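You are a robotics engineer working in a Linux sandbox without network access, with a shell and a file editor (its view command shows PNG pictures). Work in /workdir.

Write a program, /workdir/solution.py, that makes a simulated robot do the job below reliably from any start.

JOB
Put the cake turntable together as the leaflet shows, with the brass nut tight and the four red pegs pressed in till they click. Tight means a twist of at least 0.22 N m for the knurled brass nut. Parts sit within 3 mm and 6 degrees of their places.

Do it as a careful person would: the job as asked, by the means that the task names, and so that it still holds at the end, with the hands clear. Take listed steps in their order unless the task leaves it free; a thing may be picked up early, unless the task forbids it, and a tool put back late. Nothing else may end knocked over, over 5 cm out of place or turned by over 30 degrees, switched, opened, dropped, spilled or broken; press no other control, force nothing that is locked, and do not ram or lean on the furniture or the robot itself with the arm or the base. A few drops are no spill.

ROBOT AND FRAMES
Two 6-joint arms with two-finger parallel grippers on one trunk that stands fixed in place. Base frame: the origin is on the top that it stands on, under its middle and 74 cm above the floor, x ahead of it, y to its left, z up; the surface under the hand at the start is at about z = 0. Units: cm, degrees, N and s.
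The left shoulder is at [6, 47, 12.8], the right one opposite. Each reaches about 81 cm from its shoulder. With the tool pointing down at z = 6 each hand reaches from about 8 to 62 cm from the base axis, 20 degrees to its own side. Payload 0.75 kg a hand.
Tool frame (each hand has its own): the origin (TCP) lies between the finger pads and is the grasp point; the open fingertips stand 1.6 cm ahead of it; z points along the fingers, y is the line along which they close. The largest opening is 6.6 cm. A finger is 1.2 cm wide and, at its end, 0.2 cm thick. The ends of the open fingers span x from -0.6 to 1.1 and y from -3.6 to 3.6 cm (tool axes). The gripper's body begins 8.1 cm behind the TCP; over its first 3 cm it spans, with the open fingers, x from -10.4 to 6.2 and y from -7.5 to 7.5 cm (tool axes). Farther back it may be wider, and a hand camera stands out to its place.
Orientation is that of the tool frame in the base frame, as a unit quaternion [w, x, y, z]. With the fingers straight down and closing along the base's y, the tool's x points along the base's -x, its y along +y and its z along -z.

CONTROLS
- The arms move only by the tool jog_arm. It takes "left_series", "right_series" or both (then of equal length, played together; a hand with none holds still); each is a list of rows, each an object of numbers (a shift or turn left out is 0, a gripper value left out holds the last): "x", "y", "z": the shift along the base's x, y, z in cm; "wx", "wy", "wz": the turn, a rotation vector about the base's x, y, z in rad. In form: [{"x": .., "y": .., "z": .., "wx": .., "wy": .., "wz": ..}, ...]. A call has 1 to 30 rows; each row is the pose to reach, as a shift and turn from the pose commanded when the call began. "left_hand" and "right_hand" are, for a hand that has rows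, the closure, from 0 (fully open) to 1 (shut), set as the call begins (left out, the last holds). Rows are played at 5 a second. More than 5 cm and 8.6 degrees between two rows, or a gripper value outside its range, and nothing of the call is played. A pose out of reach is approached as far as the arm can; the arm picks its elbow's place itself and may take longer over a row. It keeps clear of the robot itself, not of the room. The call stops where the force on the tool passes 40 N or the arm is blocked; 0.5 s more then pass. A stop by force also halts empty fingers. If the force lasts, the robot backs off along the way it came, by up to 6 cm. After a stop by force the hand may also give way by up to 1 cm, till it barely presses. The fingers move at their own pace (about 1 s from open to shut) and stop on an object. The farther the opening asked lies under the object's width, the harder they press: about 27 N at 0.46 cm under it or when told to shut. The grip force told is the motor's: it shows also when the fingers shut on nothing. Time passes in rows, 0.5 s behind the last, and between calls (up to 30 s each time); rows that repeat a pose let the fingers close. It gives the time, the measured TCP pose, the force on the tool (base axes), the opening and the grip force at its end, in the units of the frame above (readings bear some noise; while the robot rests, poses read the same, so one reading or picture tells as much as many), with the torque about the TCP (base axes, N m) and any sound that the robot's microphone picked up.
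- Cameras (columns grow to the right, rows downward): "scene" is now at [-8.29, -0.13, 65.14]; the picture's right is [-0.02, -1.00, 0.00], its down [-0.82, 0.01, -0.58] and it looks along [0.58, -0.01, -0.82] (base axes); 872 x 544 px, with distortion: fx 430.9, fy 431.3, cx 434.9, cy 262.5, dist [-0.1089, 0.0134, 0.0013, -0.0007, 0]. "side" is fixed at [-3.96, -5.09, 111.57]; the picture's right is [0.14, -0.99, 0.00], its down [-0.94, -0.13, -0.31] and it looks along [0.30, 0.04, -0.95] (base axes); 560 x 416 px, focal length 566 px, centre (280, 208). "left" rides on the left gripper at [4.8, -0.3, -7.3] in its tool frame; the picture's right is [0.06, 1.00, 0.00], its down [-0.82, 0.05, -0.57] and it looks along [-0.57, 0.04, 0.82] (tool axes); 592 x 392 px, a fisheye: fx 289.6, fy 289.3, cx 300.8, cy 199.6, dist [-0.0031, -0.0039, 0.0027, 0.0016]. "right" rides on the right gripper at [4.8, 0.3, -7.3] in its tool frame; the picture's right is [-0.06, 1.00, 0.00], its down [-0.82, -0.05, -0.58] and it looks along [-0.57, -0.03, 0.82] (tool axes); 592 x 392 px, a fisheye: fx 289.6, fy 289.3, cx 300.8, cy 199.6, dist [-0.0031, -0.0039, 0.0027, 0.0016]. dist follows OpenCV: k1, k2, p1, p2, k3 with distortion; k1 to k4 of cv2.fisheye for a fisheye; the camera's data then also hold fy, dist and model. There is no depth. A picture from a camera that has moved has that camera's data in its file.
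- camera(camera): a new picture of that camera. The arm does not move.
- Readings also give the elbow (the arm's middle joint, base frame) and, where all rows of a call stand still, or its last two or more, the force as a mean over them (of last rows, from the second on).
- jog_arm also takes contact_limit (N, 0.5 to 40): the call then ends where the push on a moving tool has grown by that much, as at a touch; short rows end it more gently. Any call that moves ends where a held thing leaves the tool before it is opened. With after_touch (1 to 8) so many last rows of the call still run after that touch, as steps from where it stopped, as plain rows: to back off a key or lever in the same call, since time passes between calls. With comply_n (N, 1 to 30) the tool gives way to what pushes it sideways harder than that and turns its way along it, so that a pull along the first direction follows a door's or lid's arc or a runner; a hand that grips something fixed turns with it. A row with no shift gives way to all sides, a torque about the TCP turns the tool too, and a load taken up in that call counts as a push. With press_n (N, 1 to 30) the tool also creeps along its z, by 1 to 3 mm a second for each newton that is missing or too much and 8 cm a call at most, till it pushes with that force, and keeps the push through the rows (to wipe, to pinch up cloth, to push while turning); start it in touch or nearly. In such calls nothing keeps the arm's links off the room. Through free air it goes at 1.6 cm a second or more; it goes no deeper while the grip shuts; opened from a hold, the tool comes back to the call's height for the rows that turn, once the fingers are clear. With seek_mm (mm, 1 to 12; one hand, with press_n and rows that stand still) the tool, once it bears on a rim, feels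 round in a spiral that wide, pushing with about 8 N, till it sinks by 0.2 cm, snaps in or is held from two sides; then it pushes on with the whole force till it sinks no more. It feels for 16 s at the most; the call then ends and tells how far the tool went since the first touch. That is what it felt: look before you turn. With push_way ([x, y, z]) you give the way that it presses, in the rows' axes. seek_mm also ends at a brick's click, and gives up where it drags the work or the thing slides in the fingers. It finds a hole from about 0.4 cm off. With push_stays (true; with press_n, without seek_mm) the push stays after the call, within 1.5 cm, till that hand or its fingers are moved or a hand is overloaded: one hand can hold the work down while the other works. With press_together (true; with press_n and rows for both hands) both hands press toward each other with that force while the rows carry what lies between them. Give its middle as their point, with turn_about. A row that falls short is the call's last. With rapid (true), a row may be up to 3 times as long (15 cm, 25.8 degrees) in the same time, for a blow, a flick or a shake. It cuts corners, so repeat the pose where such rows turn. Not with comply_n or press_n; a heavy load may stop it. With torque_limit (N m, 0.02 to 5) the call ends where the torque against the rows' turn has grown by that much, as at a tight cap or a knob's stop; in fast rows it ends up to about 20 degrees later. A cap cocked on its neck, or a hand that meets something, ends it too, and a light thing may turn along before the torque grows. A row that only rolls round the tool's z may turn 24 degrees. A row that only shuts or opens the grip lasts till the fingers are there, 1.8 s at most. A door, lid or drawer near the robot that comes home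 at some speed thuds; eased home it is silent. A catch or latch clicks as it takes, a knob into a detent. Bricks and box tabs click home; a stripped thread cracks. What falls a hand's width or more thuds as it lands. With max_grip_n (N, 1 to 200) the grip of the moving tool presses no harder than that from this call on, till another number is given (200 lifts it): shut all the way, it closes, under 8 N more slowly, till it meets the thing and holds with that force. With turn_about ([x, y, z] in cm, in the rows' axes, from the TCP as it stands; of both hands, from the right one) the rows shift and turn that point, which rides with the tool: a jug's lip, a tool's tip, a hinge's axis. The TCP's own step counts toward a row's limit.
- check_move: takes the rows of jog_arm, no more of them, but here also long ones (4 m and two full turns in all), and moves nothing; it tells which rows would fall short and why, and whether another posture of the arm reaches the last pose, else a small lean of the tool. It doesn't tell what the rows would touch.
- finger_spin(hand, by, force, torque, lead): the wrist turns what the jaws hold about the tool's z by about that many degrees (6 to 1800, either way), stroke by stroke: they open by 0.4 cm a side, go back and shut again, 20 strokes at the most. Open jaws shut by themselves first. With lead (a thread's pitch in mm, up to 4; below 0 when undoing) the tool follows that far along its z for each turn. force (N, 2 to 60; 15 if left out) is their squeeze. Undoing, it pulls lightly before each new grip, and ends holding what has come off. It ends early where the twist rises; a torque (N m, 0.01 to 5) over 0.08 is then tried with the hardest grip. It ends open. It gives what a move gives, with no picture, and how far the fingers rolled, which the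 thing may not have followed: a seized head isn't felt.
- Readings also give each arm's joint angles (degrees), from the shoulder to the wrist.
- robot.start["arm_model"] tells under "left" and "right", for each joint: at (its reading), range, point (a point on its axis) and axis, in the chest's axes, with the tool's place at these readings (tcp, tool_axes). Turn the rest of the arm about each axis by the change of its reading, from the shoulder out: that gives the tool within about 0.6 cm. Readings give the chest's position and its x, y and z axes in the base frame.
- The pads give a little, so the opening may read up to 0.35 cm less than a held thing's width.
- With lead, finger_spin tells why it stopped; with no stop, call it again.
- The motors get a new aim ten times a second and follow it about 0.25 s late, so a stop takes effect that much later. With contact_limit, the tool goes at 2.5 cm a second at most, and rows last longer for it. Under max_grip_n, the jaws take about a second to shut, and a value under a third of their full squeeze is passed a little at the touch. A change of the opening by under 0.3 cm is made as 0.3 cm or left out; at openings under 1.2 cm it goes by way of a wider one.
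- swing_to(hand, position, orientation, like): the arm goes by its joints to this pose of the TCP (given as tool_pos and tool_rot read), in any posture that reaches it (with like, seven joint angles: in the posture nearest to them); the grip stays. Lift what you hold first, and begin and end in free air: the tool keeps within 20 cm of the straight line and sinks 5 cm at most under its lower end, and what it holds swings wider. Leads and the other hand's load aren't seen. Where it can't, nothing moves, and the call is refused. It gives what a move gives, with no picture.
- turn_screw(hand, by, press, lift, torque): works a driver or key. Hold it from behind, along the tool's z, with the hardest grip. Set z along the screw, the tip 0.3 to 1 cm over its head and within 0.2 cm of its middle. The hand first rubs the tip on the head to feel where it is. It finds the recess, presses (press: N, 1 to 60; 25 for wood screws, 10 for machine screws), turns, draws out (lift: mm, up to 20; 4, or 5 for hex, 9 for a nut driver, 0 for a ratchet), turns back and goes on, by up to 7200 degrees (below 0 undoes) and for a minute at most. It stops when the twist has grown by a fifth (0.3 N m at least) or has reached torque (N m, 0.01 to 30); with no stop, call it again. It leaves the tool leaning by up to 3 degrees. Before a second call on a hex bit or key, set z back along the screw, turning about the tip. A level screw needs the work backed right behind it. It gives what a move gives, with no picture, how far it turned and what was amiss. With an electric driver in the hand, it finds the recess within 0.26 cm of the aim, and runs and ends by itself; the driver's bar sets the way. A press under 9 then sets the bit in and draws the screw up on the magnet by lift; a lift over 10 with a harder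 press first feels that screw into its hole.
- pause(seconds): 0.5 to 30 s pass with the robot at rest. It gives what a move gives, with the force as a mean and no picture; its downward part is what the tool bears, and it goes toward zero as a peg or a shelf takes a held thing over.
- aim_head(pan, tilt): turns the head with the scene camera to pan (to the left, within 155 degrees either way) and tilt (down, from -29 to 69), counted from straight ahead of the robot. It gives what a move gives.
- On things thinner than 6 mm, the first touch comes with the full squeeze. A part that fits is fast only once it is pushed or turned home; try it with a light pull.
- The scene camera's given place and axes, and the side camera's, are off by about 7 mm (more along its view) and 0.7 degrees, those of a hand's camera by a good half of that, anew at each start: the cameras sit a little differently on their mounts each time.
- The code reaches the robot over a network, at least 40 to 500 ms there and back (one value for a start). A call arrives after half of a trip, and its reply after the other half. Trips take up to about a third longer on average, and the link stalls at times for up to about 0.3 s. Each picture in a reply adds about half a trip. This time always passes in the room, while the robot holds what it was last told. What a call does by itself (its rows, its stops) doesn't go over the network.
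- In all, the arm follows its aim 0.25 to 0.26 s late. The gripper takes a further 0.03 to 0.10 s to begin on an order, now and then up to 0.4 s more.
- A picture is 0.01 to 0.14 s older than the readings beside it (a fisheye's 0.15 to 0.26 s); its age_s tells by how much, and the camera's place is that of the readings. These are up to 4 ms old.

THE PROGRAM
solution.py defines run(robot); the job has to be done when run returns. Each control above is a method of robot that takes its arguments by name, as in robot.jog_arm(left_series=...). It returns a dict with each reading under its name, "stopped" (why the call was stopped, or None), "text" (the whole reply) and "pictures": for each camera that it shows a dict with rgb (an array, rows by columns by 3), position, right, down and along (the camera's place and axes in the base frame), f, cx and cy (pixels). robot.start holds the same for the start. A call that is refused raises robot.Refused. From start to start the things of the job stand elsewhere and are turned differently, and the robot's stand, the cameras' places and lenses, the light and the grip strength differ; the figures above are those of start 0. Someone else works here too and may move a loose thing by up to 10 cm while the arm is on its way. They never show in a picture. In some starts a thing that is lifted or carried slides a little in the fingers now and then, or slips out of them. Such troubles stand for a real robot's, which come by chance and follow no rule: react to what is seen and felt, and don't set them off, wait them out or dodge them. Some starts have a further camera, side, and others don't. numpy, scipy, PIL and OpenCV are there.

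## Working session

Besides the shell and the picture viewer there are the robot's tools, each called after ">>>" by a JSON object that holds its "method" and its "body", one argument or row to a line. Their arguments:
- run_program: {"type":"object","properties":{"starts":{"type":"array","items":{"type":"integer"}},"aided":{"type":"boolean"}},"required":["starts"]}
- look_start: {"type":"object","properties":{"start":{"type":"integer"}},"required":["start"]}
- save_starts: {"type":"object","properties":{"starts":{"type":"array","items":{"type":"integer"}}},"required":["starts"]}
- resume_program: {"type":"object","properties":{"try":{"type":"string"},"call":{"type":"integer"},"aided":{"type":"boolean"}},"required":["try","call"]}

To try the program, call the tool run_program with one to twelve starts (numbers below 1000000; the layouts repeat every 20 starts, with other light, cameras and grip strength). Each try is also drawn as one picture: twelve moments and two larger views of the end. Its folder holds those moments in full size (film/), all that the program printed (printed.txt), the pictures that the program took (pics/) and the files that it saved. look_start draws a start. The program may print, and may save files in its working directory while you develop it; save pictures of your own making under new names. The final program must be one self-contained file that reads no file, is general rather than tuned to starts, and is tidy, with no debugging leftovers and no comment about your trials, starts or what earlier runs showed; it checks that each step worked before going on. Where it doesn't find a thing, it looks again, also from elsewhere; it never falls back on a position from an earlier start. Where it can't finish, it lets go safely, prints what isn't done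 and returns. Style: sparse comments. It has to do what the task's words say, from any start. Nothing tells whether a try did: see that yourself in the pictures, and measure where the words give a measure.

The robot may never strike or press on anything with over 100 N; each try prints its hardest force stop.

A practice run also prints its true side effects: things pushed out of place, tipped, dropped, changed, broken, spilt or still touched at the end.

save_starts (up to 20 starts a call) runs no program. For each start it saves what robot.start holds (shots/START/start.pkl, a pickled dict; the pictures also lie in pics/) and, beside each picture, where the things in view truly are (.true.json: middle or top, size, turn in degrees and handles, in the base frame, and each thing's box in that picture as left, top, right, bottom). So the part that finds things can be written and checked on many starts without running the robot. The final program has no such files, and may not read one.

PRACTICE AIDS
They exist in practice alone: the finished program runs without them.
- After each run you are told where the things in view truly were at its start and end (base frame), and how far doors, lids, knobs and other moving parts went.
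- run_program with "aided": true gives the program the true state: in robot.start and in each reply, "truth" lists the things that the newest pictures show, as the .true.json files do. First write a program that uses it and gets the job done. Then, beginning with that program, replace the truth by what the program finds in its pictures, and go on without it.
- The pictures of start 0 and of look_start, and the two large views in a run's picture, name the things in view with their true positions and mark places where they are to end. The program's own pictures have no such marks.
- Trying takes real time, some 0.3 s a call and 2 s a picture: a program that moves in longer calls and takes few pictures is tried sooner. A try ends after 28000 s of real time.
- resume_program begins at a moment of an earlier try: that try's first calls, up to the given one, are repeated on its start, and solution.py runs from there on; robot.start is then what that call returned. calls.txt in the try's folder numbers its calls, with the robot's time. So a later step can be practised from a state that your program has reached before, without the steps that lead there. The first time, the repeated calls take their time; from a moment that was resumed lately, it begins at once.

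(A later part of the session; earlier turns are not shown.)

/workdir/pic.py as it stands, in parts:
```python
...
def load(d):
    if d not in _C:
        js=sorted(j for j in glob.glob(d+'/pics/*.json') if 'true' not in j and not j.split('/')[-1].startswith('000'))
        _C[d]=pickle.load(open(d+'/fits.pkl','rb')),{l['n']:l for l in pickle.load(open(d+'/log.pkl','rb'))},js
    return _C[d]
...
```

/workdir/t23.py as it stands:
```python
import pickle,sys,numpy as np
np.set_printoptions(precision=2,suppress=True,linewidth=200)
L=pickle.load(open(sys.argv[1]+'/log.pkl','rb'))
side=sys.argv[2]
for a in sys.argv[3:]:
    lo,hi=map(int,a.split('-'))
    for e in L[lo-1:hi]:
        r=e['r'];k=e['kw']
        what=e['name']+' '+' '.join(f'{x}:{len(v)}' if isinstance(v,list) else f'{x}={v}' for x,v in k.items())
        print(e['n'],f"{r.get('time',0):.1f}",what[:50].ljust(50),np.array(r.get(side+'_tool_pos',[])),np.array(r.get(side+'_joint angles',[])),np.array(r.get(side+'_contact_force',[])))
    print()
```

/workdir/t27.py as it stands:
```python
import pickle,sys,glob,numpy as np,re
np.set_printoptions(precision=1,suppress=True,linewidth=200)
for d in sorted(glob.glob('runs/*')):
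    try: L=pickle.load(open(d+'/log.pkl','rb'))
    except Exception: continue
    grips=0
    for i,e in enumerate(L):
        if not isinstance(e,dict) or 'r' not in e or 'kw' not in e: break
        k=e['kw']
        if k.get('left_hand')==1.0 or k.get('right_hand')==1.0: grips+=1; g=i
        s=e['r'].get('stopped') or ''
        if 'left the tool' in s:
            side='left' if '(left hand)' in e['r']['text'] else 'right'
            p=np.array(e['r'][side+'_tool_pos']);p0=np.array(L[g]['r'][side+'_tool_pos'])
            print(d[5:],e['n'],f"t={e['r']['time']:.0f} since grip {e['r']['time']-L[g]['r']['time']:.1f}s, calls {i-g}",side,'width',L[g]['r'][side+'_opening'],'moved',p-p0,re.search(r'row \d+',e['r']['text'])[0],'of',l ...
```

>>> {"method": "run_program", "body": {
  "starts": [192,193,194,195,196,197,198,199,200,201,202,203],
  "aided": false
}}

```text
start 192: the program ran to its end; ended at 1361 s after 850 calls; force stops 0; side effects: none; picture: runs/045_start192/film.png
truly, at the start (base frame, cm): turntable base middle [40.7, 2.4, 5.7], turned -91.0 degrees; roller middle [23.3, -4.3, 3.5], turned -1.0 degrees; roller middle [23.2, -9.0, 3.5], turned -1.0 degrees; roller middle [23.1, -13.7, 3.5], turned -1.0 degrees; roller middle [23.0, -18.3, 3.5], turned -1.0 degrees; roller middle [22.9, -23.0, 3.5], turned -1.0 degrees; roller middle [22.8, -27.7, 3.5], turned -1.0 degrees; roller middle [22.7, -32.4, 3.5], turned -1.0 degrees; roller middle [22.6, -37.1, 3.5], turned -1.0 degrees; roller cover middle [40.2, -27.6, 2.1], turned -81.0 degrees; steel spindle middle [23.0, 17.6, 3.7], turned -91.0 degrees; turntable platter middle [40.6, 32.4, 2.7], turned -91.0 degrees; knurled brass nut middle [24.0, 8.3, 2.0], turned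 -91.0 degrees; stop peg middle [23.4, 36.0, 3.4], turned -91.0 degrees; stop peg middle [23.3, 31.4, 3.4], turned -91.0 degrees; stop peg middle [23.2, 26.8, 3.4], turned -91.0 degrees
truly, at the end (base frame, cm): turntable base middle [39.4, 4.7, 5.7], turned -84.0 degrees; roller middle [44.0, 10.4, 7.1], turned 51.0 degrees; roller middle [38.6, 12.0, 7.1], turned 96.0 degrees; roller middle [46.5, 5.5, 7.1], turned 6.0 degrees; roller middle [33.8, 9.3, 7.1], turned -39.0 degrees; roller middle [34.7, -1.0, 7.1], turned 51.0 degrees; roller middle [45.1, 0.1, 7.1], turned -39.0 degrees; roller middle [40.1, -2.6, 7.1], turned -83.0 degrees; roller middle [32.1, 4.0, 7.1], turned 6.0 degrees; roller cover middle [39.4, 4.8, 8.1], turned -38.0 degrees; steel spindle middle [39.4, 4.7, 9.3], turned -98.0 degrees; turntable platter middle [39.2, 4.8, 9.9], turned -82.0 degrees; knurled brass nut middle [39.4, 4.7, 9.4], turned -124.0 degrees; stop peg middle [43.1, 10.1, 11.6], turned -87.0 degrees; stop peg middle [33.9, 8.8, 11.7], turned -98.0 degrees; stop peg middle [35.3, -0.5, 11.6], turned -102.0 degrees
[259] TROUBLE the roller did not go in
[556] TROUBLE the nut did not come tight
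[628] TROUBLE the spindle left the hand
[629] LOST spindle 0.0
[730] TROUBLE the peg did not go in
The turntable is assembled.

start 193: the program ran to its end; ended at 916 s after 623 calls; force stops 0; side effects: none; picture: runs/045_start193/film.png
truly, at the start (base frame, cm): turntable base middle [40.5, 2.7, 5.7], turned -90.0 degrees; roller middle [23.3, -4.4, 3.5], turned 0.0 degrees; roller middle [23.3, -9.1, 3.5], turned 0.0 degrees; roller middle [23.3, -13.8, 3.5], turned 0.0 degrees; roller middle [23.3, -18.5, 3.5], turned 0.0 degrees; roller middle [23.3, -23.2, 3.5], turned 0.0 degrees; roller middle [23.3, -27.9, 3.5], turned 0.0 degrees; roller middle [23.4, -32.6, 3.5], turned 0.0 degrees; roller middle [23.4, -37.3, 3.5], turned 0.0 degrees; roller cover middle [40.7, -27.3, 2.1], turned -80.0 degrees; steel spindle middle [22.4, 17.5, 3.7], turned -90.0 degrees; turntable platter middle [39.6, 32.7, 2.7], turned -90.0 degrees; knurled brass nut middle [23.6, 8.2, 2.0], turned -90.0 degrees; stop peg middle [22.4, 35.9, 3.4], turned -90.0 degrees; stop peg middle [22.4, 31.3, 3.4], turned -90.0 degrees; stop peg middle [22.4, 26.7, 3.4], turned -90.0 degrees
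truly, at the end (base frame, cm): turntable base middle [38.0, 4.7, 5.7], turned -92.0 degrees; roller middle [43.3, 9.6, 7.1], turned 43.0 degrees; roller middle [38.2, 12.0, 7.1], turned 88.0 degrees; roller middle [45.2, 4.4, 7.1], turned -2.0 degrees; roller middle [32.7, -0.4, 7.1], turned 43.0 degrees; roller middle [33.0, 9.9, 7.1], turned -47.0 degrees; roller middle [43.0, -0.7, 7.1], turned -47.0 degrees; roller middle [37.7, -2.7, 7.1], turned -92.0 degrees; roller middle [30.7, 4.9, 7.1], turned -2.0 degrees; roller cover middle [38.0, 4.6, 8.1], turned -47.0 degrees; steel spindle middle [38.0, 4.7, 9.3], turned -96.0 degrees; turntable platter middle [37.9, 4.8, 9.9], turned -92.0 degrees; knurled brass nut middle [38.0, 4.7, 9.4], turned -125.0 degrees; stop peg middle [42.7, 9.3, 11.6], turned -82.0 degrees; stop peg middle [33.4, 9.6, 11.6], turned -95.0 degrees; stop peg middle [33.1, 0.3, 11.6], turned -94.0 degrees
[489] TROUBLE the peg did not go in
The turntable is assembled.

start 194: the program ran to its end; ended at 798 s after 612 calls; force stops 0; side effects: none; picture: runs/045_start194/film.png
truly, at the start (base frame, cm): turntable base middle [41.8, 2.7, 5.7], turned -91.0 degrees; roller middle [24.5, -4.2, 3.5], turned -1.0 degrees; roller middle [24.5, -8.9, 3.5], turned -1.0 degrees; roller middle [24.4, -13.6, 3.5], turned -1.0 degrees; roller middle [24.4, -18.3, 3.5], turned -1.0 degrees; roller middle [24.3, -23.0, 3.5], turned -1.0 degrees; roller middle [24.3, -27.7, 3.5], turned -1.0 degrees; roller middle [24.2, -32.4, 3.5], turned -1.0 degrees; roller middle [24.2, -37.1, 3.5], turned -1.0 degrees; roller cover middle [41.7, -27.3, 2.1], turned -81.0 degrees; steel spindle middle [24.0, 17.7, 3.7], turned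 -91.0 degrees; turntable platter middle [41.3, 32.7, 2.7], turned -91.0 degrees; knurled brass nut middle [25.1, 8.3, 2.0], turned -91.0 degrees; stop peg middle [24.2, 36.1, 3.4], turned -91.0 degrees; stop peg middle [24.1, 31.5, 3.4], turned -91.0 degrees; stop peg middle [24.1, 26.9, 3.4], turned -91.0 degrees
truly, at the end (base frame, cm): turntable base middle [39.7, 5.8, 5.7], turned -83.0 degrees; roller middle [44.1, 11.6, 7.1], turned 52.0 degrees; roller middle [38.7, 13.1, 7.1], turned 98.0 degrees; roller middle [46.9, 6.7, 7.1], turned 8.0 degrees; roller middle [34.0, 10.2, 7.1], turned -38.0 degrees; roller middle [35.2, 0.0, 7.1], turned 53.0 degrees; roller middle [45.5, 1.3, 7.1], turned -37.0 degrees; roller middle [40.6, -1.5, 7.1], turned -82.0 degrees; roller middle [32.5, 4.9, 7.1], turned 8.0 degrees; roller cover middle [39.7, 5.8, 8.1], turned -38.0 degrees; steel spindle middle [39.7, 5.8, 9.3], turned -90.0 degrees; turntable platter middle [39.6, 5.8, 9.9], turned -80.0 degrees; knurled brass nut middle [39.7, 5.8, 9.4], turned -117.0 degrees; stop peg middle [43.3, 11.2, 11.6], turned -85.0 degrees; stop peg middle [34.1, 9.5, 11.6], turned -96.0 degrees; stop peg middle [35.8, 0.4, 11.6], turned -100.0 degrees
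The turntable is assembled.

start 195: the program ran to its end; ended at 902 s after 624 calls; force stops 0; side effects: none; picture: runs/045_start195/film.png
truly, at the start (base frame, cm): turntable base middle [40.7, 1.4, 5.7], turned -92.0 degrees; roller middle [23.2, -4.9, 3.5], turned -2.0 degrees; roller middle [23.1, -9.6, 3.5], turned -2.0 degrees; roller middle [22.9, -14.3, 3.5], turned -2.0 degrees; roller middle [22.7, -19.0, 3.5], turned -2.0 degrees; roller middle [22.5, -23.7, 3.5], turned -2.0 degrees; roller middle [22.3, -28.4, 3.5], turned -2.0 degrees; roller middle [22.1, -33.1, 3.5], turned -2.0 degrees; roller middle [22.0, -37.8, 3.5], turned -2.0 degrees; roller cover middle [39.7, -28.6, 2.1], turned -82.0 degrees; steel spindle middle [23.3, 16.9, 3.7], turned -92.0 degrees; turntable platter middle [41.1, 31.4, 2.7], turned -92.0 degrees; knurled brass nut middle [24.1, 7.6, 2.0], turned -92.0 degrees; stop peg middle [24.0, 35.3, 3.4], turned -92.0 degrees; stop peg middle [23.8, 30.7, 3.4], turned -92.0 degrees; stop peg middle [23.7, 26.1, 3.4], turned -92.0 degrees
truly, at the end (base frame, cm): turntable base middle [38.7, 4.5, 5.7], turned -85.0 degrees; roller middle [43.4, 10.2, 7.1], turned 50.0 degrees; roller middle [38.1, 11.8, 7.1], turned 95.0 degrees; roller middle [46.0, 5.2, 7.1], turned 5.0 degrees; roller middle [33.2, 9.1, 7.1], turned -40.0 degrees; roller middle [34.0, -1.1, 7.1], turned 50.0 degrees; roller middle [44.4, -0.2, 7.1], turned -40.0 degrees; roller middle [39.4, -2.8, 7.1], turned -85.0 degrees; roller middle [31.4, 3.8, 7.1], turned 5.0 degrees; roller cover middle [38.7, 4.6, 8.1], turned -40.0 degrees; steel spindle middle [38.7, 4.6, 9.3], turned -99.0 degrees; turntable platter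 middle [38.8, 4.6, 9.9], turned -84.0 degrees; knurled brass nut middle [38.7, 4.5, 9.4], turned -122.0 degrees; stop peg middle [43.0, 9.8, 11.6], turned -94.0 degrees; stop peg middle [33.7, 8.8, 11.7], turned -101.0 degrees; stop peg middle [34.6, -0.5, 11.6], turned -105.0 degrees
[603] TROUBLE the peg did not go in
The turntable is assembled.

start 196: the program ran to its end; ended at 956 s after 692 calls; force stops 0; side effects: none; picture: runs/045_start196/film.png
truly, at the start (base frame, cm): turntable base middle [37.2, 3.0, 5.7], turned -90.0 degrees; roller middle [20.0, -4.0, 3.5], turned 0.0 degrees; roller middle [20.0, -8.7, 3.5], turned 0.0 degrees; roller middle [20.0, -13.4, 3.5], turned 0.0 degrees; roller middle [20.0, -18.1, 3.5], turned 0.0 degrees; roller middle [20.0, -22.8, 3.5], turned 0.0 degrees; roller middle [20.0, -27.5, 3.5], turned 0.0 degrees; roller middle [20.0, -32.2, 3.5], turned 0.0 degrees; roller middle [20.0, -36.9, 3.5], turned 0.0 degrees; roller cover middle [37.4, -27.0, 2.1], turned -80.0 degrees; steel spindle middle [19.2, 17.8, 3.7], turned -90.0 degrees; turntable platter middle [36.4, 33.0, 2.7], turned -90.0 degrees; knurled brass nut middle [20.4, 8.5, 2.0], turned -90.0 degrees; stop peg middle [19.2, 36.2, 3.4], turned -90.0 degrees; stop peg middle [19.2, 31.6, 3.4], turned -90.0 degrees; stop peg middle [19.2, 27.0, 3.4], turned -90.0 degrees
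truly, at the end (base frame, cm): turntable base middle [37.0, 3.1, 5.7], turned -91.0 degrees; roller middle [42.3, 8.2, 7.1], turned 44.0 degrees; roller middle [37.1, 10.4, 7.1], turned 89.0 degrees; roller middle [44.4, 2.9, 7.1], turned -1.0 degrees; roller middle [32.0, 8.3, 7.1], turned -46.0 degrees; roller middle [31.8, -2.0, 7.1], turned 44.0 degrees; roller middle [42.1, -2.2, 7.1], turned -46.0 degrees; roller middle [36.9, -4.3, 7.1], turned -91.0 degrees; roller middle [29.7, 3.2, 7.1], turned -1.0 degrees; roller cover middle [37.0, 3.0, 8.1], turned -47.0 degrees; steel spindle middle [37.0, 3.1, 9.3], turned -86.0 degrees; turntable platter middle [36.9, 3.1, 9.9], turned -89.0 degrees; knurled brass nut middle [37.0, 3.1, 9.4], turned -87.0 degrees; stop peg middle [41.5, 7.8, 11.6], turned -80.0 degrees; stop peg middle [32.2, 7.8, 11.6], turned -93.0 degrees; stop peg middle [32.3, -1.6, 11.6], turned -97.0 degrees
[290] TROUBLE the cover left the hand
[291] LOST cover 0.0
[648] TROUBLE the peg did not go in
The turntable is assembled.

start 197: the program ran to its end; ended at 852 s after 681 calls; force stops 0; side effects: none; picture: runs/045_start197/film.png
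truly, at the start (base frame, cm): turntable base middle [37.2, 3.0, 5.7], turned -90.0 degrees; roller middle [20.0, -4.0, 3.5], turned 0.0 degrees; roller middle [20.0, -8.7, 3.5], turned 0.0 degrees; roller middle [20.0, -13.4, 3.5], turned 0.0 degrees; roller middle [20.0, -18.1, 3.5], turned 0.0 degrees; roller middle [20.0, -22.8, 3.5], turned 0.0 degrees; roller middle [20.0, -27.5, 3.5], turned 0.0 degrees; roller middle [20.0, -32.2, 3.5], turned 0.0 degrees; roller middle [20.0, -36.9, 3.5], turned 0.0 degrees; roller cover middle [37.4, -27.0, 2.1], turned -80.0 degrees; steel spindle middle [19.2, 17.8, 3.7], turned -90.0 degrees; turntable platter middle [36.4, 33.0, 2.7], turned -90.0 degrees; knurled brass nut middle [20.4, 8.5, 2.0], turned -90.0 degrees; stop peg middle [19.2, 36.2, 3.4], turned -90.0 degrees; stop peg middle [19.2, 31.6, 3.4], turned -90.0 degrees; stop peg middle [19.2, 27.0, 3.4], turned -90.0 degrees
truly, at the end (base frame, cm): turntable base middle [37.2, 3.1, 5.7], turned -90.0 degrees; roller middle [42.4, 8.2, 7.1], turned 45.0 degrees; roller middle [37.2, 10.4, 7.1], turned 90.0 degrees; roller middle [44.5, 3.0, 7.1], turned 0.0 degrees; roller middle [32.1, 8.2, 7.1], turned -45.0 degrees; roller middle [31.9, -2.1, 7.1], turned 44.0 degrees; roller middle [42.3, -2.2, 7.1], turned -45.0 degrees; roller middle [37.1, -4.3, 7.1], turned -90.0 degrees; roller middle [29.8, 3.1, 7.1], turned 0.0 degrees; roller cover middle [37.2, 3.1, 8.1], turned -46.0 degrees; steel spindle middle [37.2, 3.1, 9.3], turned -86.0 degrees; turntable platter middle [37.0, 3.1, 9.9], turned -88.0 degrees; knurled brass nut middle [37.2, 3.1, 9.4], turned -92.0 degrees; stop peg middle [41.5, 8.0, 11.6], turned -99.0 degrees; stop peg middle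 [32.2, 7.6, 11.6], turned -92.0 degrees; stop peg middle [32.5, -1.7, 11.7], turned -97.0 degrees
The turntable is assembled.

start 198: the program ran to its end; ended at 932 s after 605 calls; force stops 0; side effects: none; picture: runs/045_start198/film.png
truly, at the start (base frame, cm): turntable base middle [37.2, 3.0, 5.7], turned -90.0 degrees; roller middle [20.0, -4.0, 3.5], turned 0.0 degrees; roller middle [20.0, -8.7, 3.5], turned 0.0 degrees; roller middle [20.0, -13.4, 3.5], turned 0.0 degrees; roller middle [20.0, -18.1, 3.5], turned 0.0 degrees; roller middle [20.0, -22.8, 3.5], turned 0.0 degrees; roller middle [20.0, -27.5, 3.5], turned 0.0 degrees; roller middle [20.0, -32.2, 3.5], turned 0.0 degrees; roller middle [20.0, -36.9, 3.5], turned 0.0 degrees; roller cover middle [37.4, -27.0, 2.1], turned -80.0 degrees; steel spindle middle [19.2, 17.8, 3.7], turned -90.0 degrees; turntable platter middle [36.4, 33.0, 2.7], turned -90.0 degrees; knurled brass nut middle [20.4, 8.5, 2.0], turned -90.0 degrees; stop peg middle [19.2, 36.2, 3.4], turned -90.0 degrees; stop peg middle [19.2, 31.6, 3.4], turned -90.0 degrees; stop peg middle [19.2, 27.0, 3.4], turned -90.0 degrees
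truly, at the end (base frame, cm): turntable base middle [37.2, 3.0, 5.7], turned -90.0 degrees; roller middle [42.3, 8.1, 7.1], turned 45.0 degrees; roller middle [37.2, 10.3, 7.1], turned 91.0 degrees; roller middle [44.5, 3.0, 7.1], turned 0.0 degrees; roller middle [32.1, 8.1, 7.1], turned -45.0 degrees; roller middle [32.0, -2.2, 7.1], turned 45.0 degrees; roller middle [42.4, -2.2, 7.1], turned -45.0 degrees; roller middle [37.2, -4.4, 7.1], turned -90.0 degrees; roller middle [29.8, 3.0, 7.1], turned 0.0 degrees; roller cover middle [37.3, 3.0, 8.1], turned -43.0 degrees; steel spindle middle [37.2, 3.0, 9.3], turned -86.0 degrees; turntable platter middle [37.1, 2.9, 9.9], turned -87.0 degrees; knurled brass nut middle [37.2, 3.0, 9.4], turned -100.0 degrees; stop peg middle [41.5, 7.9, 11.6], turned -78.0 degrees; stop peg middle [32.2, 7.3, 11.6], turned -87.0 degrees; stop peg middle [32.7, -2.0, 11.6], turned -93.0 degrees
[458] TROUBLE the peg did not go in
[575] TROUBLE the peg did not go in
The turntable is assembled.

start 199: the program ran to its end; ended at 786 s after 567 calls; force stops 0; side effects: none; picture: runs/045_start199/film.png
truly, at the start (base frame, cm): turntable base middle [37.2, 3.0, 5.7], turned -90.0 degrees; roller middle [20.0, -4.0, 3.5], turned 0.0 degrees; roller middle [20.0, -8.7, 3.5], turned 0.0 degrees; roller middle [20.0, -13.4, 3.5], turned 0.0 degrees; roller middle [20.0, -18.1, 3.5], turned 0.0 degrees; roller middle [20.0, -22.8, 3.5], turned 0.0 degrees; roller middle [20.0, -27.5, 3.5], turned 0.0 degrees; roller middle [20.0, -32.2, 3.5], turned 0.0 degrees; roller middle [20.0, -36.9, 3.5], turned 0.0 degrees; roller cover middle [37.4, -27.0, 2.1], turned -80.0 degrees; steel spindle middle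 [19.2, 17.8, 3.7], turned -90.0 degrees; turntable platter middle [36.4, 33.0, 2.7], turned -90.0 degrees; knurled brass nut middle [20.4, 8.5, 2.0], turned -90.0 degrees; stop peg middle [19.2, 36.2, 3.4], turned -90.0 degrees; stop peg middle [19.2, 31.6, 3.4], turned -90.0 degrees; stop peg middle [19.2, 27.0, 3.4], turned -90.0 degrees
truly, at the end (base frame, cm): turntable base middle [37.2, 3.0, 5.7], turned -90.0 degrees; roller middle [42.4, 8.3, 7.1], turned 45.0 degrees; roller middle [37.2, 10.4, 7.1], turned 90.0 degrees; roller middle [44.5, 3.0, 7.1], turned 0.0 degrees; roller middle [32.1, 8.2, 7.1], turned -45.0 degrees; roller middle [32.0, -2.1, 7.1], turned 45.0 degrees; roller middle [42.4, -2.2, 7.1], turned -45.0 degrees; roller middle [37.1, -4.3, 7.1], turned -90.0 degrees; roller middle [29.9, 3.1, 7.1], turned 0.0 degrees; roller cover middle [37.2, 3.1, 8.1], turned -46.0 degrees; steel spindle middle [37.2, 3.1, 9.3], turned -94.0 degrees; turntable platter middle [37.1, 3.1, 9.9], turned -90.0 degrees; knurled brass nut middle [37.2, 3.0, 9.4], turned -85.0 degrees; stop peg middle [41.7, 7.8, 11.6], turned -83.0 degrees; stop peg middle [32.4, 7.8, 11.6], turned -95.0 degrees; stop peg middle [32.4, -1.6, 11.6], turned -99.0 degrees
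[259] TROUBLE the cover did not go in
The turntable is assembled.

start 200: the program ran to its end; ended at 849 s after 628 calls; force stops 0; side effects: none; picture: runs/045_start200/film.png
truly, at the start (base frame, cm): turntable base middle [39.5, -2.4, 5.7], turned -84.0 degrees; roller middle [24.0, -4.0, 3.5], turned 0.0 degrees; roller middle [24.1, -8.7, 3.5], turned 0.0 degrees; roller middle [24.1, -13.4, 3.5], turned 0.0 degrees; roller middle [24.1, -18.1, 3.5], turned 0.0 degrees; roller middle [24.2, -22.8, 3.5], turned 0.0 degrees; roller middle [24.2, -27.5, 3.5], turned 0.0 degrees; roller middle [24.3, -32.2, 3.5], turned 0.0 degrees; roller middle [24.3, -36.9, 3.5], turned 0.0 degrees; roller cover middle [41.6, -26.8, 2.1], turned -80.0 degrees; steel spindle middle [23.1, 17.8, 3.7], turned -90.0 degrees; turntable platter middle [40.1, 33.2, 2.7], turned -90.0 degrees; knurled brass nut middle [24.3, 8.6, 2.0], turned -90.0 degrees; stop peg middle [22.9, 36.2, 3.4], turned -90.0 degrees; stop peg middle [22.9, 31.6, 3.4], turned -90.0 degrees; stop peg middle [23.0, 27.0, 3.4], turned -90.0 degrees
truly, at the end (base frame, cm): turntable base middle [35.7, 2.3, 5.7], turned -89.0 degrees; roller middle [40.9, 7.6, 7.1], turned 46.0 degrees; roller middle [35.6, 9.7, 7.1], turned 91.0 degrees; roller middle [43.1, 2.4, 7.1], turned 1.0 degrees; roller middle [30.5, 7.4, 7.1], turned -44.0 degrees; roller middle [30.7, -2.9, 7.1], turned 46.0 degrees; roller middle [41.1, -2.8, 7.1], turned -44.0 degrees; roller middle [35.9, -5.1, 7.1], turned -89.0 degrees; roller middle [28.4, 2.2, 7.1], turned 1.0 degrees; roller cover middle [35.7, 2.4, 8.1], turned -44.0 degrees; steel spindle middle [35.7, 2.4, 9.3], turned -86.0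 degrees; turntable platter middle [35.7, 2.4, 9.9], turned -87.0 degrees; knurled brass nut middle [35.7, 2.3, 9.4], turned 103.0 degrees; stop peg middle [40.1, 7.3, 11.6], turned -91.0 degrees; stop peg middle [30.7, 6.8, 11.6], turned -100.0 degrees; stop peg middle [31.3, -2.5, 11.6], turned -104.0 degrees
[305] TROUBLE the nut is not on the post
[412] TROUBLE the spindle left the hand
[413] LOST spindle 0.0
The turntable is assembled.

start 201: the program ran to its end; ended at 910 s after 591 calls; force stops 0; side effects: none; picture: runs/045_start201/film.png
truly, at the start (base frame, cm): turntable base middle [40.3, 2.6, 5.7], turned -90.0 degrees; roller middle [23.1, -4.4, 3.5], turned 0.0 degrees; roller middle [23.1, -9.1, 3.5], turned 0.0 degrees; roller middle [23.1, -13.8, 3.5], turned 0.0 degrees; roller middle [23.1, -18.5, 3.5], turned 0.0 degrees; roller middle [23.0, -23.2, 3.5], turned 0.0 degrees; roller middle [23.0, -27.9, 3.5], turned 0.0 degrees; roller middle [23.0, -32.6, 3.5], turned 0.0 degrees; roller middle [23.0, -37.3, 3.5], turned 0.0 degrees; roller cover middle [40.4, -27.4, 2.1], turned -80.0 degrees; steel spindle middle [22.4, 17.4, 3.7], turned -90.0 degrees; turntable platter middle [39.6, 32.6, 2.7], turned -90.0 degrees; knurled brass nut middle [23.5, 8.1, 2.0], turned -90.0 degrees; stop peg middle [22.4, 35.8, 3.4], turned -90.0 degrees; stop peg middle [22.4, 31.2, 3.4], turned -90.0 degrees; stop peg middle [22.4, 26.6, 3.4], turned -90.0 degrees
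truly, at the end (base frame, cm): turntable base middle [38.6, 5.2, 5.7], turned -84.0 degrees; roller middle [43.1, 10.8, 7.1], turned 51.0 degrees; roller middle [37.8, 12.4, 7.1], turned 97.0 degrees; roller middle [45.8, 5.9, 7.1], turned 6.0 degrees; roller middle [32.9, 9.7, 7.1], turned -39.0 degrees; roller middle [33.9, -0.6, 7.1], turned 51.0 degrees; roller middle [44.2, 0.6, 7.1], turned -38.0 degrees; roller middle [39.3, -2.1, 7.1], turned -84.0 degrees; roller middle [31.3, 4.4, 7.1], turned 6.0 degrees; roller cover middle [38.5, 5.2, 8.1], turned -40.0 degrees; steel spindle middle [38.5, 5.2, 9.3], turned -92.0 degrees; turntable platter middle [38.4, 5.2, 9.9], turned -81.0 degrees; knurled brass nut middle [38.6, 5.2, 9.4], turned -118.0 degrees; stop peg middle [42.3, 10.5, 11.7], turned -88.0 degrees; stop peg middle [33.1, 9.1, 11.7], turned -95.0 degrees; stop peg middle [34.5, -0.1, 11.6], turned -102.0 degrees
The turntable is assembled.

start 202: the program ran to its end; ended at 842 s after 619 calls; force stops 0; side effects: none; picture: runs/045_start202/film.png
truly, at the start (base frame, cm): turntable base middle [40.5, 2.7, 5.7], turned -89.0 degrees; roller middle [23.4, -4.6, 3.5], turned 1.0 degrees; roller middle [23.4, -9.3, 3.5], turned 1.0 degrees; roller middle [23.5, -14.0, 3.5], turned 1.0 degrees; roller middle [23.6, -18.7, 3.5], turned 1.0 degrees; roller middle [23.6, -23.4, 3.5], turned 1.0 degrees; roller middle [23.7, -28.1, 3.5], turned 1.0 degrees; roller middle [23.7, -32.8, 3.5], turned 1.0 degrees; roller middle [23.8, -37.5, 3.5], turned 1.0 degrees; roller cover middle [41.1, -27.3, 2.1], turned -79.0 degrees; steel spindle middle [22.3, 17.3, 3.7], turned -89.0 degrees; turntable platter middle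 [39.3, 32.7, 2.7], turned -89.0 degrees; knurled brass nut middle [23.6, 8.0, 2.0], turned -89.0 degrees; stop peg middle [22.1, 35.6, 3.4], turned -89.0 degrees; stop peg middle [22.1, 31.0, 3.4], turned -89.0 degrees; stop peg middle [22.2, 26.4, 3.4], turned -89.0 degrees
truly, at the end (base frame, cm): turntable base middle [38.7, 5.2, 5.7], turned -85.0 degrees; roller middle [43.4, 10.8, 7.1], turned 50.0 degrees; roller middle [38.1, 12.4, 7.1], turned 95.0 degrees; roller middle [45.9, 5.8, 7.1], turned 5.0 degrees; roller middle [33.1, 9.9, 7.1], turned -40.0 degrees; roller middle [33.9, -0.4, 7.1], turned 50.0 degrees; roller middle [44.3, 0.4, 7.1], turned -40.0 degrees; roller middle [39.3, -2.2, 7.1], turned -85.0 degrees; roller middle [31.4, 4.6, 7.1], turned 5.0 degrees; roller cover middle [38.6, 5.2, 8.1], turned -41.0 degrees; steel spindle middle [38.7, 5.2, 9.3], turned -92.0 degrees; turntable platter middle [38.6, 5.1, 9.9], turned -86.0 degrees; knurled brass nut middle [38.7, 5.2, 9.4], turned -118.0 degrees; stop peg middle [42.9, 10.1, 11.7], turned -86.0 degrees; stop peg middle [33.5, 9.5, 11.7], turned -102.0 degrees; stop peg middle [34.2, 0.2, 11.6], turned -105.0 degrees
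[315] TROUBLE the nut left the hand
[316] LOST nut 0.0
The turntable is assembled.

start 203: the program ran to its end; ended at 947 s after 582 calls; force stops 0; side effects: none; picture: runs/045_start203/film.png
truly, at the start (base frame, cm): turntable base middle [37.2, 3.0, 5.7], turned -90.0 degrees; roller middle [20.0, -4.0, 3.5], turned 0.0 degrees; roller middle [20.0, -8.7, 3.5], turned 0.0 degrees; roller middle [20.0, -13.4, 3.5], turned 0.0 degrees; roller middle [20.0, -18.1, 3.5], turned 0.0 degrees; roller middle [20.0, -22.8, 3.5], turned 0.0 degrees; roller middle [20.0, -27.5, 3.5], turned 0.0 degrees; roller middle [20.0, -32.2, 3.5], turned 0.0 degrees; roller middle [20.0, -36.9, 3.5], turned 0.0 degrees; roller cover middle [37.4, -27.0, 2.1], turned -80.0 degrees; steel spindle middle [19.2, 17.8, 3.7], turned -90.0 degrees; turntable platter middle [36.4, 33.0, 2.7], turned -90.0 degrees; knurled brass nut middle [20.4, 8.5, 2.0], turned -90.0 degrees; stop peg middle [19.2, 36.2, 3.4], turned -90.0 degrees; stop peg middle [19.2, 31.6, 3.4], turned -90.0 degrees; stop peg middle [19.2, 27.0, 3.4], turned -90.0 degrees
truly, at the end (base frame, cm): turntable base middle [37.2, 3.0, 5.7], turned -90.0 degrees; roller middle [42.4, 8.2, 7.1], turned 45.0 degrees; roller middle [37.2, 10.4, 7.1], turned 90.0 degrees; roller middle [44.4, 3.0, 7.1], turned 0.0 degrees; roller middle [32.1, 8.2, 7.1], turned -46.0 degrees; roller middle [31.9, -2.1, 7.1], turned 45.0 degrees; roller middle [42.3, -2.1, 7.1], turned -45.0 degrees; roller middle [37.1, -4.3, 7.1], turned -90.0 degrees; roller middle [30.0, 3.1, 7.1], turned 0.0 degrees; roller cover middle [37.2, 3.1, 8.1], turned -47.0 degrees; steel spindle middle [37.2, 3.0,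 9.3], turned -88.0 degrees; turntable platter middle [37.1, 3.0, 9.9], turned -89.0 degrees; knurled brass nut middle [37.2, 3.0, 9.4], turned -83.0 degrees; stop peg middle [41.6, 7.8, 11.6], turned -79.0 degrees; stop peg middle [32.3, 7.6, 11.6], turned -89.0 degrees; stop peg middle [32.5, -1.8, 11.6], turned -97.0 degrees
The turntable is assembled.
```

```bash
cd /workdir; python3 t27.py | grep ^045; for s in 192 200; do grep -B14 -A3 "TROUBLE the spindle left" runs/045_start$s/said.txt | cut -c1-150; echo; done
```

```text
045_start192 628 t=1002 since grip 2.5s, calls 1 left width 1.09 moved [-0.  -0.3  3.2] row 6 of 6 grip# 31
045_start196 291 t=379 since grip 0.0s, calls 0 right width 0.0 moved [0. 0. 0.] row 1 of 5 grip# 10
045_start200 412 t=568 since grip 2.0s, calls 1 left width 1.08 moved [ 0.1 -0.   2.9] row 5 of 5 grip# 17
045_start202 315 t=401 since grip 2.3s, calls 1 left width 4.51 moved [ 0.2 -0.2  3.2] row 6 of 6 grip# 11
[609 971s] tighten -140.02 0.35
[610 972s] tighten -139.94 0.46
[610 972s] stroke 0.72 4.33 0.46 [ 3.  -4.9  1.6]
[613 975s] left cover [39.55  5.42  7.7 ] rv[0.1 0.1 6.5] 115 0.89 [-0.   0.1 -0.2  2.9  1.4 -1.6]
[613 975s] nut [-0.07 -0.03  2.41] 72 0.78 [] []
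[613 975s] high 0.07
[616 981s] ===== fit_spindle
[620 989s] left stand [23.1  27.32  3.03] rv[-0.1 -0.  -1. ] 109 0.93 [ 0.   0.3 -0.4  2.9  1.9 -1.5]
[621 992s] miss [-0.13 -0.13 -0.01 -0.36 -0.33  0.04]
[623 994s] left stand [23.1  27.31  3.01] rv[-0.  -0.1 -0.9] 120 0.93 [ 0.   0.3 -0.5  2.9  2.1 -1.5]
[624 996s] miss [ 0.04 -0.04  0.    0.25  0.2  -0.02]
[626 998s] left stand [23.1  27.27  3.08] rv[ 0.2 -0.  -0.5] 131 0.96 [ 0.   0.3 -0.5  2.8  2.  -1.7]
   # 628 jog_arm ['stopped in row 6 (left hand): the held thing left the tool']
[628 1002s] width spindle 0.0 [-0.27  0.   -0.89] rv[ -67.3 -151.5    9. ]
[628 1002s] TROUBLE the spindle left the hand
[629 1004s] LOST spindle 0.0
[629 1004s] ===== fit_spindle
[632 1007s] left stand [23.2  27.3   2.98] rv[-0.3  0.2 -0.9] 107 0.93 [-0.   0.5 -0.7  3.   2.2 -1.6]

[387 537s] tighten -157.78 0.36
[388 538s] tighten -157.62 0.51
[388 538s] stroke 1.35 4.32 0.51 [-3.9  4.  -0.4]
[391 540s] left cover [36.28  2.57  7.68] rv[ 0.1 -0.1  1.2] 113 0.92 [-0.   0.3 -0.3  1.3 -0.5 -0.9]
[391 540s] nut [ 0.02 -0.15  2.56] 74 0.77 [] []
[391 540s] high -0.01
[394 545s] ===== fit_spindle
[398 552s] left stand [23.23 27.26  3.04] rv[-0.  -0.1  0.9] 84 0.93 [-0.   0.5 -0.3  1.1 -0.2 -1. ]
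[399 555s] miss [-0.03 -0.04 -0.04 -0.38 -0.11 -0.24]
[401 556s] left stand [23.36 27.25  2.95] rv[-0.1 -0.   0.2] 107 0.92 [-0.   0.5 -0.5  1.2  0.3 -0.9]
[402 558s] miss [ 0.13  0.    0.02 -0.06  0.03 -0.06]
[410 565s] left stand [23.41 27.2   3.04] rv[0.  0.1 0.1] 114 0.95 [-0.   0.5 -0.5  1.2  0.3 -0.7]
   # 412 jog_arm ['stopped in row 5 (left hand): the held thing left the tool']
[412 568s] width spindle 0.0 [-0.04  0.   -0.74] rv[ -67.3 -149.5   11. ]
[412 568s] TROUBLE the spindle left the hand
[413 570s] LOST spindle 0.0
[413 570s] ===== fit_spindle
[416 572s] left stand [23.31 27.37  3.02] rv[-0.1 -0.2  0.2] 92 0.88 [-0.   0.6 -0.6  1.1  0.5 -0.7]
```

```bash
cd /workdir && awk '/===== fit_nut/{f=1} /===== fit_spindle/{f=0} f' runs/045_start192/said.txt | grep -v "left cover\|tighten\|left nut\| miss" | cut -c1-130 | head -120
```

```text
[311 492s] ===== fit_nut
[323 514s] width nut 4.52 [-0.34  0.   -1.01] rv[ -52.3 -171.9    0.5]
[326 519s] held [-0.05  0.01 -0.01 -0.32 -0.13  0.  ] 81 0.79 4.52
[326 519s] to go [ 0.29  0.1  -3.93]
[329 524s] held [-0.03  0.02 -0.05 -0.14  0.16  0.  ] 81 0.8 4.52
[329 524s] to go [ 0.01 -0.12 -1.07]
[332 528s] settled [-0.01  0.05 -1.87]
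[335 533s] slid [-0.26  0.03 -0.06 -1.59  1.78  0.06] 79 0.72
[335 533s] held [-0.25  0.08 -0.03 -0.03  0.47  0.  ] 81 0.68 4.41
[335 533s] nut sunk 0.88 [-0.05  0.09  3.08] [] []
[336 539s] stroke 157.73 4.33 0.07 [-4.3  4.1 -5.4]
[340 546s] nut [ 0.1  -0.06  2.91] 73 0.75 [] []
[340 546s] high 0.44
[347 562s] stroke 318.89 4.33 0.02 [ 6.4 -8.   4.2]
[351 570s] nut [ 0.12 -0.15  2.84] 73 0.82 [] []
[351 570s] high 0.25
[360 605s] stroke 319.72 4.33 0.06 [-3.2  4.4  1.3]
[364 612s] nut [ 0.1  -0.16  2.64] 72 0.85 [] []
[364 612s] high 0.1
   # 371 jog_arm ['stopped in row 30 (left hand): the torque grew by the amount asked']
[377 648s] stroke 268.09 4.33 0.44 [ 1.2 -2.5  1.1]
[381 655s] nut [ 0.08 -0.14  2.53] 72 0.83 [] []
[381 655s] high -0.02
   # 388 jog_arm ['stopped in row 3 (left hand): the torque grew by the amount asked']
[396 676s] stroke 14.12 4.33 0.39 [  8.2 -10.9   5.5]
[400 680s] nut [ 0.12 -0.14  2.53] 73 0.84 [] []
[400 680s] high -0.06
[406 690s] stroke 0.0 4.88 0.26 [-8.  10.3  1.2]
[410 694s] nut [ 0.11 -0.15  2.51] 72 0.86 [] []
[410 694s] high -0.04
   # 417 jog_arm ['stopped in row 3 (left hand): the torque grew by the amount asked']
[425 716s] stroke 15.34 4.33 0.17 [ 5.7 -6.5  3.4]
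[429 720s] nut [ 0.11 -0.15  2.53] 73 0.84 [] []
[429 720s] high -0.05
   # 436 jog_arm ['stopped in row 3 (left hand): the torque grew by the amount asked']
[444 741s] stroke 9.88 4.37 0.17 [-8.4 10.  -4.6]
[448 745s] nut [ 0.09 -0.13  2.5 ] 72 0.83 [] []
[448 745s] high -0.02
   # 453 jog_arm ['stopped in row 3 (left hand): the torque grew by the amount asked']
[461 764s] stroke 13.71 4.33 0.24 [-1.4  2.5 -0.1]
[465 768s] nut [ 0.1  -0.14  2.55] 73 0.85 [] []
[465 768s] high -0.04
   # 468 jog_arm ['stopped in row 3 (left hand): the torque grew by the amount asked']
[476 784s] stroke 14.66 4.33 0.11 [-6.1  9.3 -0.3]
[480 788s] nut [ 0.1  -0.15  2.56] 72 0.86 [] []
[480 788s] high -0.03
   # 485 jog_arm ['stopped in row 3 (left hand): the torque grew by the amount asked']
[493 806s] stroke 14.26 4.37 0.1 [-5.1  7.   0.1]
[497 811s] nut [ 0.09 -0.01  2.38] 73 0.81 [] []
[497 811s] high -0.0
   # 502 jog_arm ['stopped in row 3 (left hand): the torque grew by the amount asked']
[510 830s] stroke 13.61 4.33 0.15 [ 5.  -7.1  3.7]
[514 834s] nut [ 0.11 -0.14  2.54] 73 0.82 [] []
[514 834s] high -0.05
   # 521 jog_arm ['stopped in row 3 (left hand): the torque grew by the amount asked']
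[529 855s] stroke 14.87 4.33 0.34 [-3.   3.5 -3.3]
[533 859s] nut [ 0.11 -0.15  2.57] 73 0.88 [] []
[533 859s] high -0.04
   # 540 jog_arm ['stopped in row 3 (left hand): the torque grew by the amount asked']
[548 880s] stroke 10.98 4.45 0.0 [-9.5 11.8 -5.8]
[552 884s] nut [ 0.14 -0.08  2.53] 73 0.78 [] []
[552 884s] high 0.0
[556 891s] TROUBLE the nut did not come tight
[556 891s] ===== fit_nut
[564 905s] stroke 0.0 6.59 -0.01 [ 12.6 -15.6   1.3]
[568 912s] nut [ 0.06 -0.09  2.61] 72 0.9 [] []
[568 912s] high 0.09
   # 575 jog_arm ['stopped in row 3 (left hand): the torque grew by the amount asked']
[583 933s] stroke 15.69 4.33 0.37 [ 0.3 -0.4  0.8]
[587 938s] nut [ 0.1  -0.14  2.53] 72 0.83 [] []
[587 938s] high -0.04
   # 594 jog_arm ['stopped in row 7 (left hand): the torque grew by the amount asked']
[598 955s] stroke 16.56 4.33 0.47 [-3.9  1.8 -0.6]
[601 958s] nut [-0.05 -0.06  2.44] 72 0.69 [] []
[601 958s] high 0.05
   # 608 jog_arm ['stopped in row 3 (left hand): the torque grew by the amount asked']
[610 972s] stroke 0.72 4.33 0.46 [ 3.  -4.9  1.6]
[613 975s] nut [-0.07 -0.03  2.41] 72 0.78 [] []
[613 975s] high 0.07
```

```bash
cd /workdir && grep "tighten\|stroke" runs/045_start192/said.txt | sed 's/^\[[0-9]* [0-9]*s\] //' | awk '/tighten/{printf "%s:%s ",$2,$3} /stroke/{print "|",$0}' | cut -c1-200; python3 t23.py runs/045_start192 left 411-426 | cut -c1-170; python3 - <<'EOF'
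import pickle
for s in (192,193,194,195,196,197,198,199,200,201,202,203):
    L=pickle.load(open(f'/workdir/runs/045_start{s}/log.pkl','rb'))
    g=[e['r']['left_grasp_force'] for e in L if 'left_opening' in e['r'] and 4.2<e['r']['left_opening']<4.6 and e['r']['left_grasp_force']>5]
    print(s,max(g),end='; ')
EOF
```

```text
| stroke 157.73 4.33 0.07 [-4.3  4.1 -5.4]
| stroke 318.89 4.33 0.02 [ 6.4 -8.   4.2]
| stroke 319.72 4.33 0.06 [-3.2  4.4  1.3]
105.97:0.34 106.81:0.35 107.29:0.4 107.65:0.42 107.99:0.41 108.13:0.44 | stroke 268.09 4.33 0.44 [ 1.2 -2.5  1.1]
-153.36:0.16 -151.06:0.1 -148.86:0.05 -145.56:0.0 -144.63:0.26 -144.16:0.41 -143.94:0.4 -143.48:0.39 | stroke 14.12 4.33 0.39 [  8.2 -10.9   5.5]
| stroke 0.0 4.88 0.26 [-8.  10.3  1.2]
-157.45:0.28 -156.72:0.27 -155.01:0.16 -153.45:0.18 -151.61:0.12 -149.63:0.09 -146.88:0.0 -145.08:0.17 | stroke 15.34 4.33 0.17 [ 5.7 -6.5  3.4]
-155.74:0.3 -155.32:0.3 -154.43:0.29 -153.53:0.29 -152.92:0.25 -151.36:0.17 -150.11:0.18 -148.7:0.17 | stroke 9.88 4.37 0.17 [-8.4 10.  -4.6]
-155.7:0.23 -154.52:0.2 -153.17:0.21 -151.75:0.15 -150.55:0.1 -147.95:0.02 -146.03:0.01 -144.83:0.24 | stroke 13.71 4.33 0.24 [-1.4  2.5 -0.1]
-156.56:0.23 -155.5:0.25 -154.17:0.2 -152.7:0.16 -151.54:0.1 -149.14:0.04 -147.18:0.04 -145.39:0.11 | stroke 14.66 4.33 0.11 [-6.1  9.3 -0.3]
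-156.1:0.2 -155.03:0.24 -153.87:0.19 -152.38:0.16 -150.71:0.13 -149.34:0.05 -146.72:0.03 -145.19:0.1 | stroke 14.26 4.37 0.1 [-5.1  7.   0.1]
-156.24:0.25 -154.97:0.27 -154.36:0.23 -152.83:0.19 -150.92:0.03 -148.85:0.07 -146.79:0.04 -145.04:0.15 | stroke 13.61 4.33 0.15 [ 5.  -7.1  3.7]
-155.1:0.2 -153.84:0.18 -151.44:0.02 -149.24:0.05 -147.34:0.06 -145.38:0.08 -144.62:0.28 -144.46:0.34 | stroke 14.87 4.33 0.34 [-3.   3.5 -3.3]
-156.39:0.19 -155.65:0.26 -154.97:0.32 -154.2:0.26 -153.34:0.25 -152.25:0.25 -151.68:0.23 -148.78:0.0 | stroke 10.98 4.45 0.0 [-9.5 11.8 -5.8]
| stroke 0.0 6.59 -0.01 [ 12.6 -15.6   1.3]
-155.61:0.25 -153.58:0.08 -151.3:0.09 -149.5:0.12 -146.98:0.08 -145.18:0.18 -144.44:0.28 -143.62:0.37 | stroke 15.69 4.33 0.37 [ 0.3 -0.4  0.8]
-143.61:0.38 -143.53:0.4 -143.28:0.38 -142.73:0.47 | stroke 16.56 4.33 0.47 [-3.9  1.8 -0.6]
-140.02:0.35 -139.94:0.46 | stroke 0.72 4.33 0.46 [ 3.  -4.9  1.6]
411 696.6 jog_arm left_series:2                              [38.95  4.58 10.69] [ 51.3  39.7   0.   53.1   2.4  87.2 159.7] [-8.3 10.2 -2.3]
412 697.8 jog_arm left_series:2                              [39.    4.55 10.68] [ 51.3  39.7   0.   53.1   2.3  87.1 160.5] [-5.1  7.3 -1.8]
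413 699.2 jog_arm left_series:2                              [38.94  4.61 10.73] [ 51.3  39.7   0.   52.9   2.4  87.5 159.5] [-4.6  4.4 -1.5]
414 700.5 jog_arm left_series:2                              [39.02  4.7  10.73] [ 51.3  39.8   0.   52.9   2.1  87.6 160.5] [-3.2  5.2 -1.3]
415 702.8 jog_arm left_series:2 left_hand=1.0                [38.97  4.67 10.73] [ 51.3  39.8   0.   52.8   2.3  87.6 160.4] [-9.4 11.7  0.2]
416 704.2 jog_arm left_series:3                              [38.97  4.66 10.72] [ 51.3  40.    0.   52.5   2.3  87.9 160.4] [-7.2 10.   1.5]
417 705.6 jog_arm torque_limit=0.15 left_series:30           [38.97  4.61 10.72] [ 51.3  40.2   0.   52.1   2.3  88.3 158.1] [ 3.7 -3.2  2.3]
418 707.1 jog_arm left_series:3                              [38.97  4.61 10.72] [ 51.3  40.2   0.   52.1   2.3  88.2 157.4] [ 3.6 -5.2  2.2]
419 708.2 jog_arm left_series:1                              [38.97  4.62 10.72] [ 51.3  40.2   0.   52.1   2.3  88.2 156.6] [-3.6  4.  -1.4]
420 709.4 jog_arm left_series:1                              [38.98  4.6  10.71] [ 51.2  40.    0.   52.5   2.4  87.8 154.9] [ 1.3 -3.   0.6]
421 710.7 jog_arm left_series:2                              [38.98  4.61 10.71] [ 51.2  40.    0.   52.5   2.4  87.8 153.3] [ 1.1 -1.  -0.2]
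422 712.0 jog_arm left_series:2                              [38.98  4.69 10.73] [ 51.1  40.    0.   52.5   2.5  88.  151.6] [-2.6  3.4 -2.3]
423 713.3 jog_arm left_series:2                              [38.98  4.73 10.73] [ 51.1  40.    0.   52.5   2.4  88.1 149.6] [-4.4  5.8 -2.7]
424 714.6 jog_arm left_series:2                              [39.    4.65 10.73] [ 51.1  40.    0.   52.4   2.6  87.9 146.8] [ 4.3 -6.5  3.4]
425 716.0 jog_arm left_series:2                              [39.01  4.71 10.74] [ 51.1  40.    0.   52.4   2.7  88.  145. ] [ 5.7 -6.5  3.4]
426 717.6 jog_arm left_series:2 left_hand=0.0                [39.    4.71 10.74] [ 51.1  40.    0.   52.5   2.6  88.  144.3] [-2.8  0.9 -1.1]

192 26.6; 193 32.3; 194 33.4; 195 33.5; 196 29.4; 197 22.5; 198 28.1; 199 33.5; 200 27.5; 201 33.2; 202 33.6; 203 30.2; 
```

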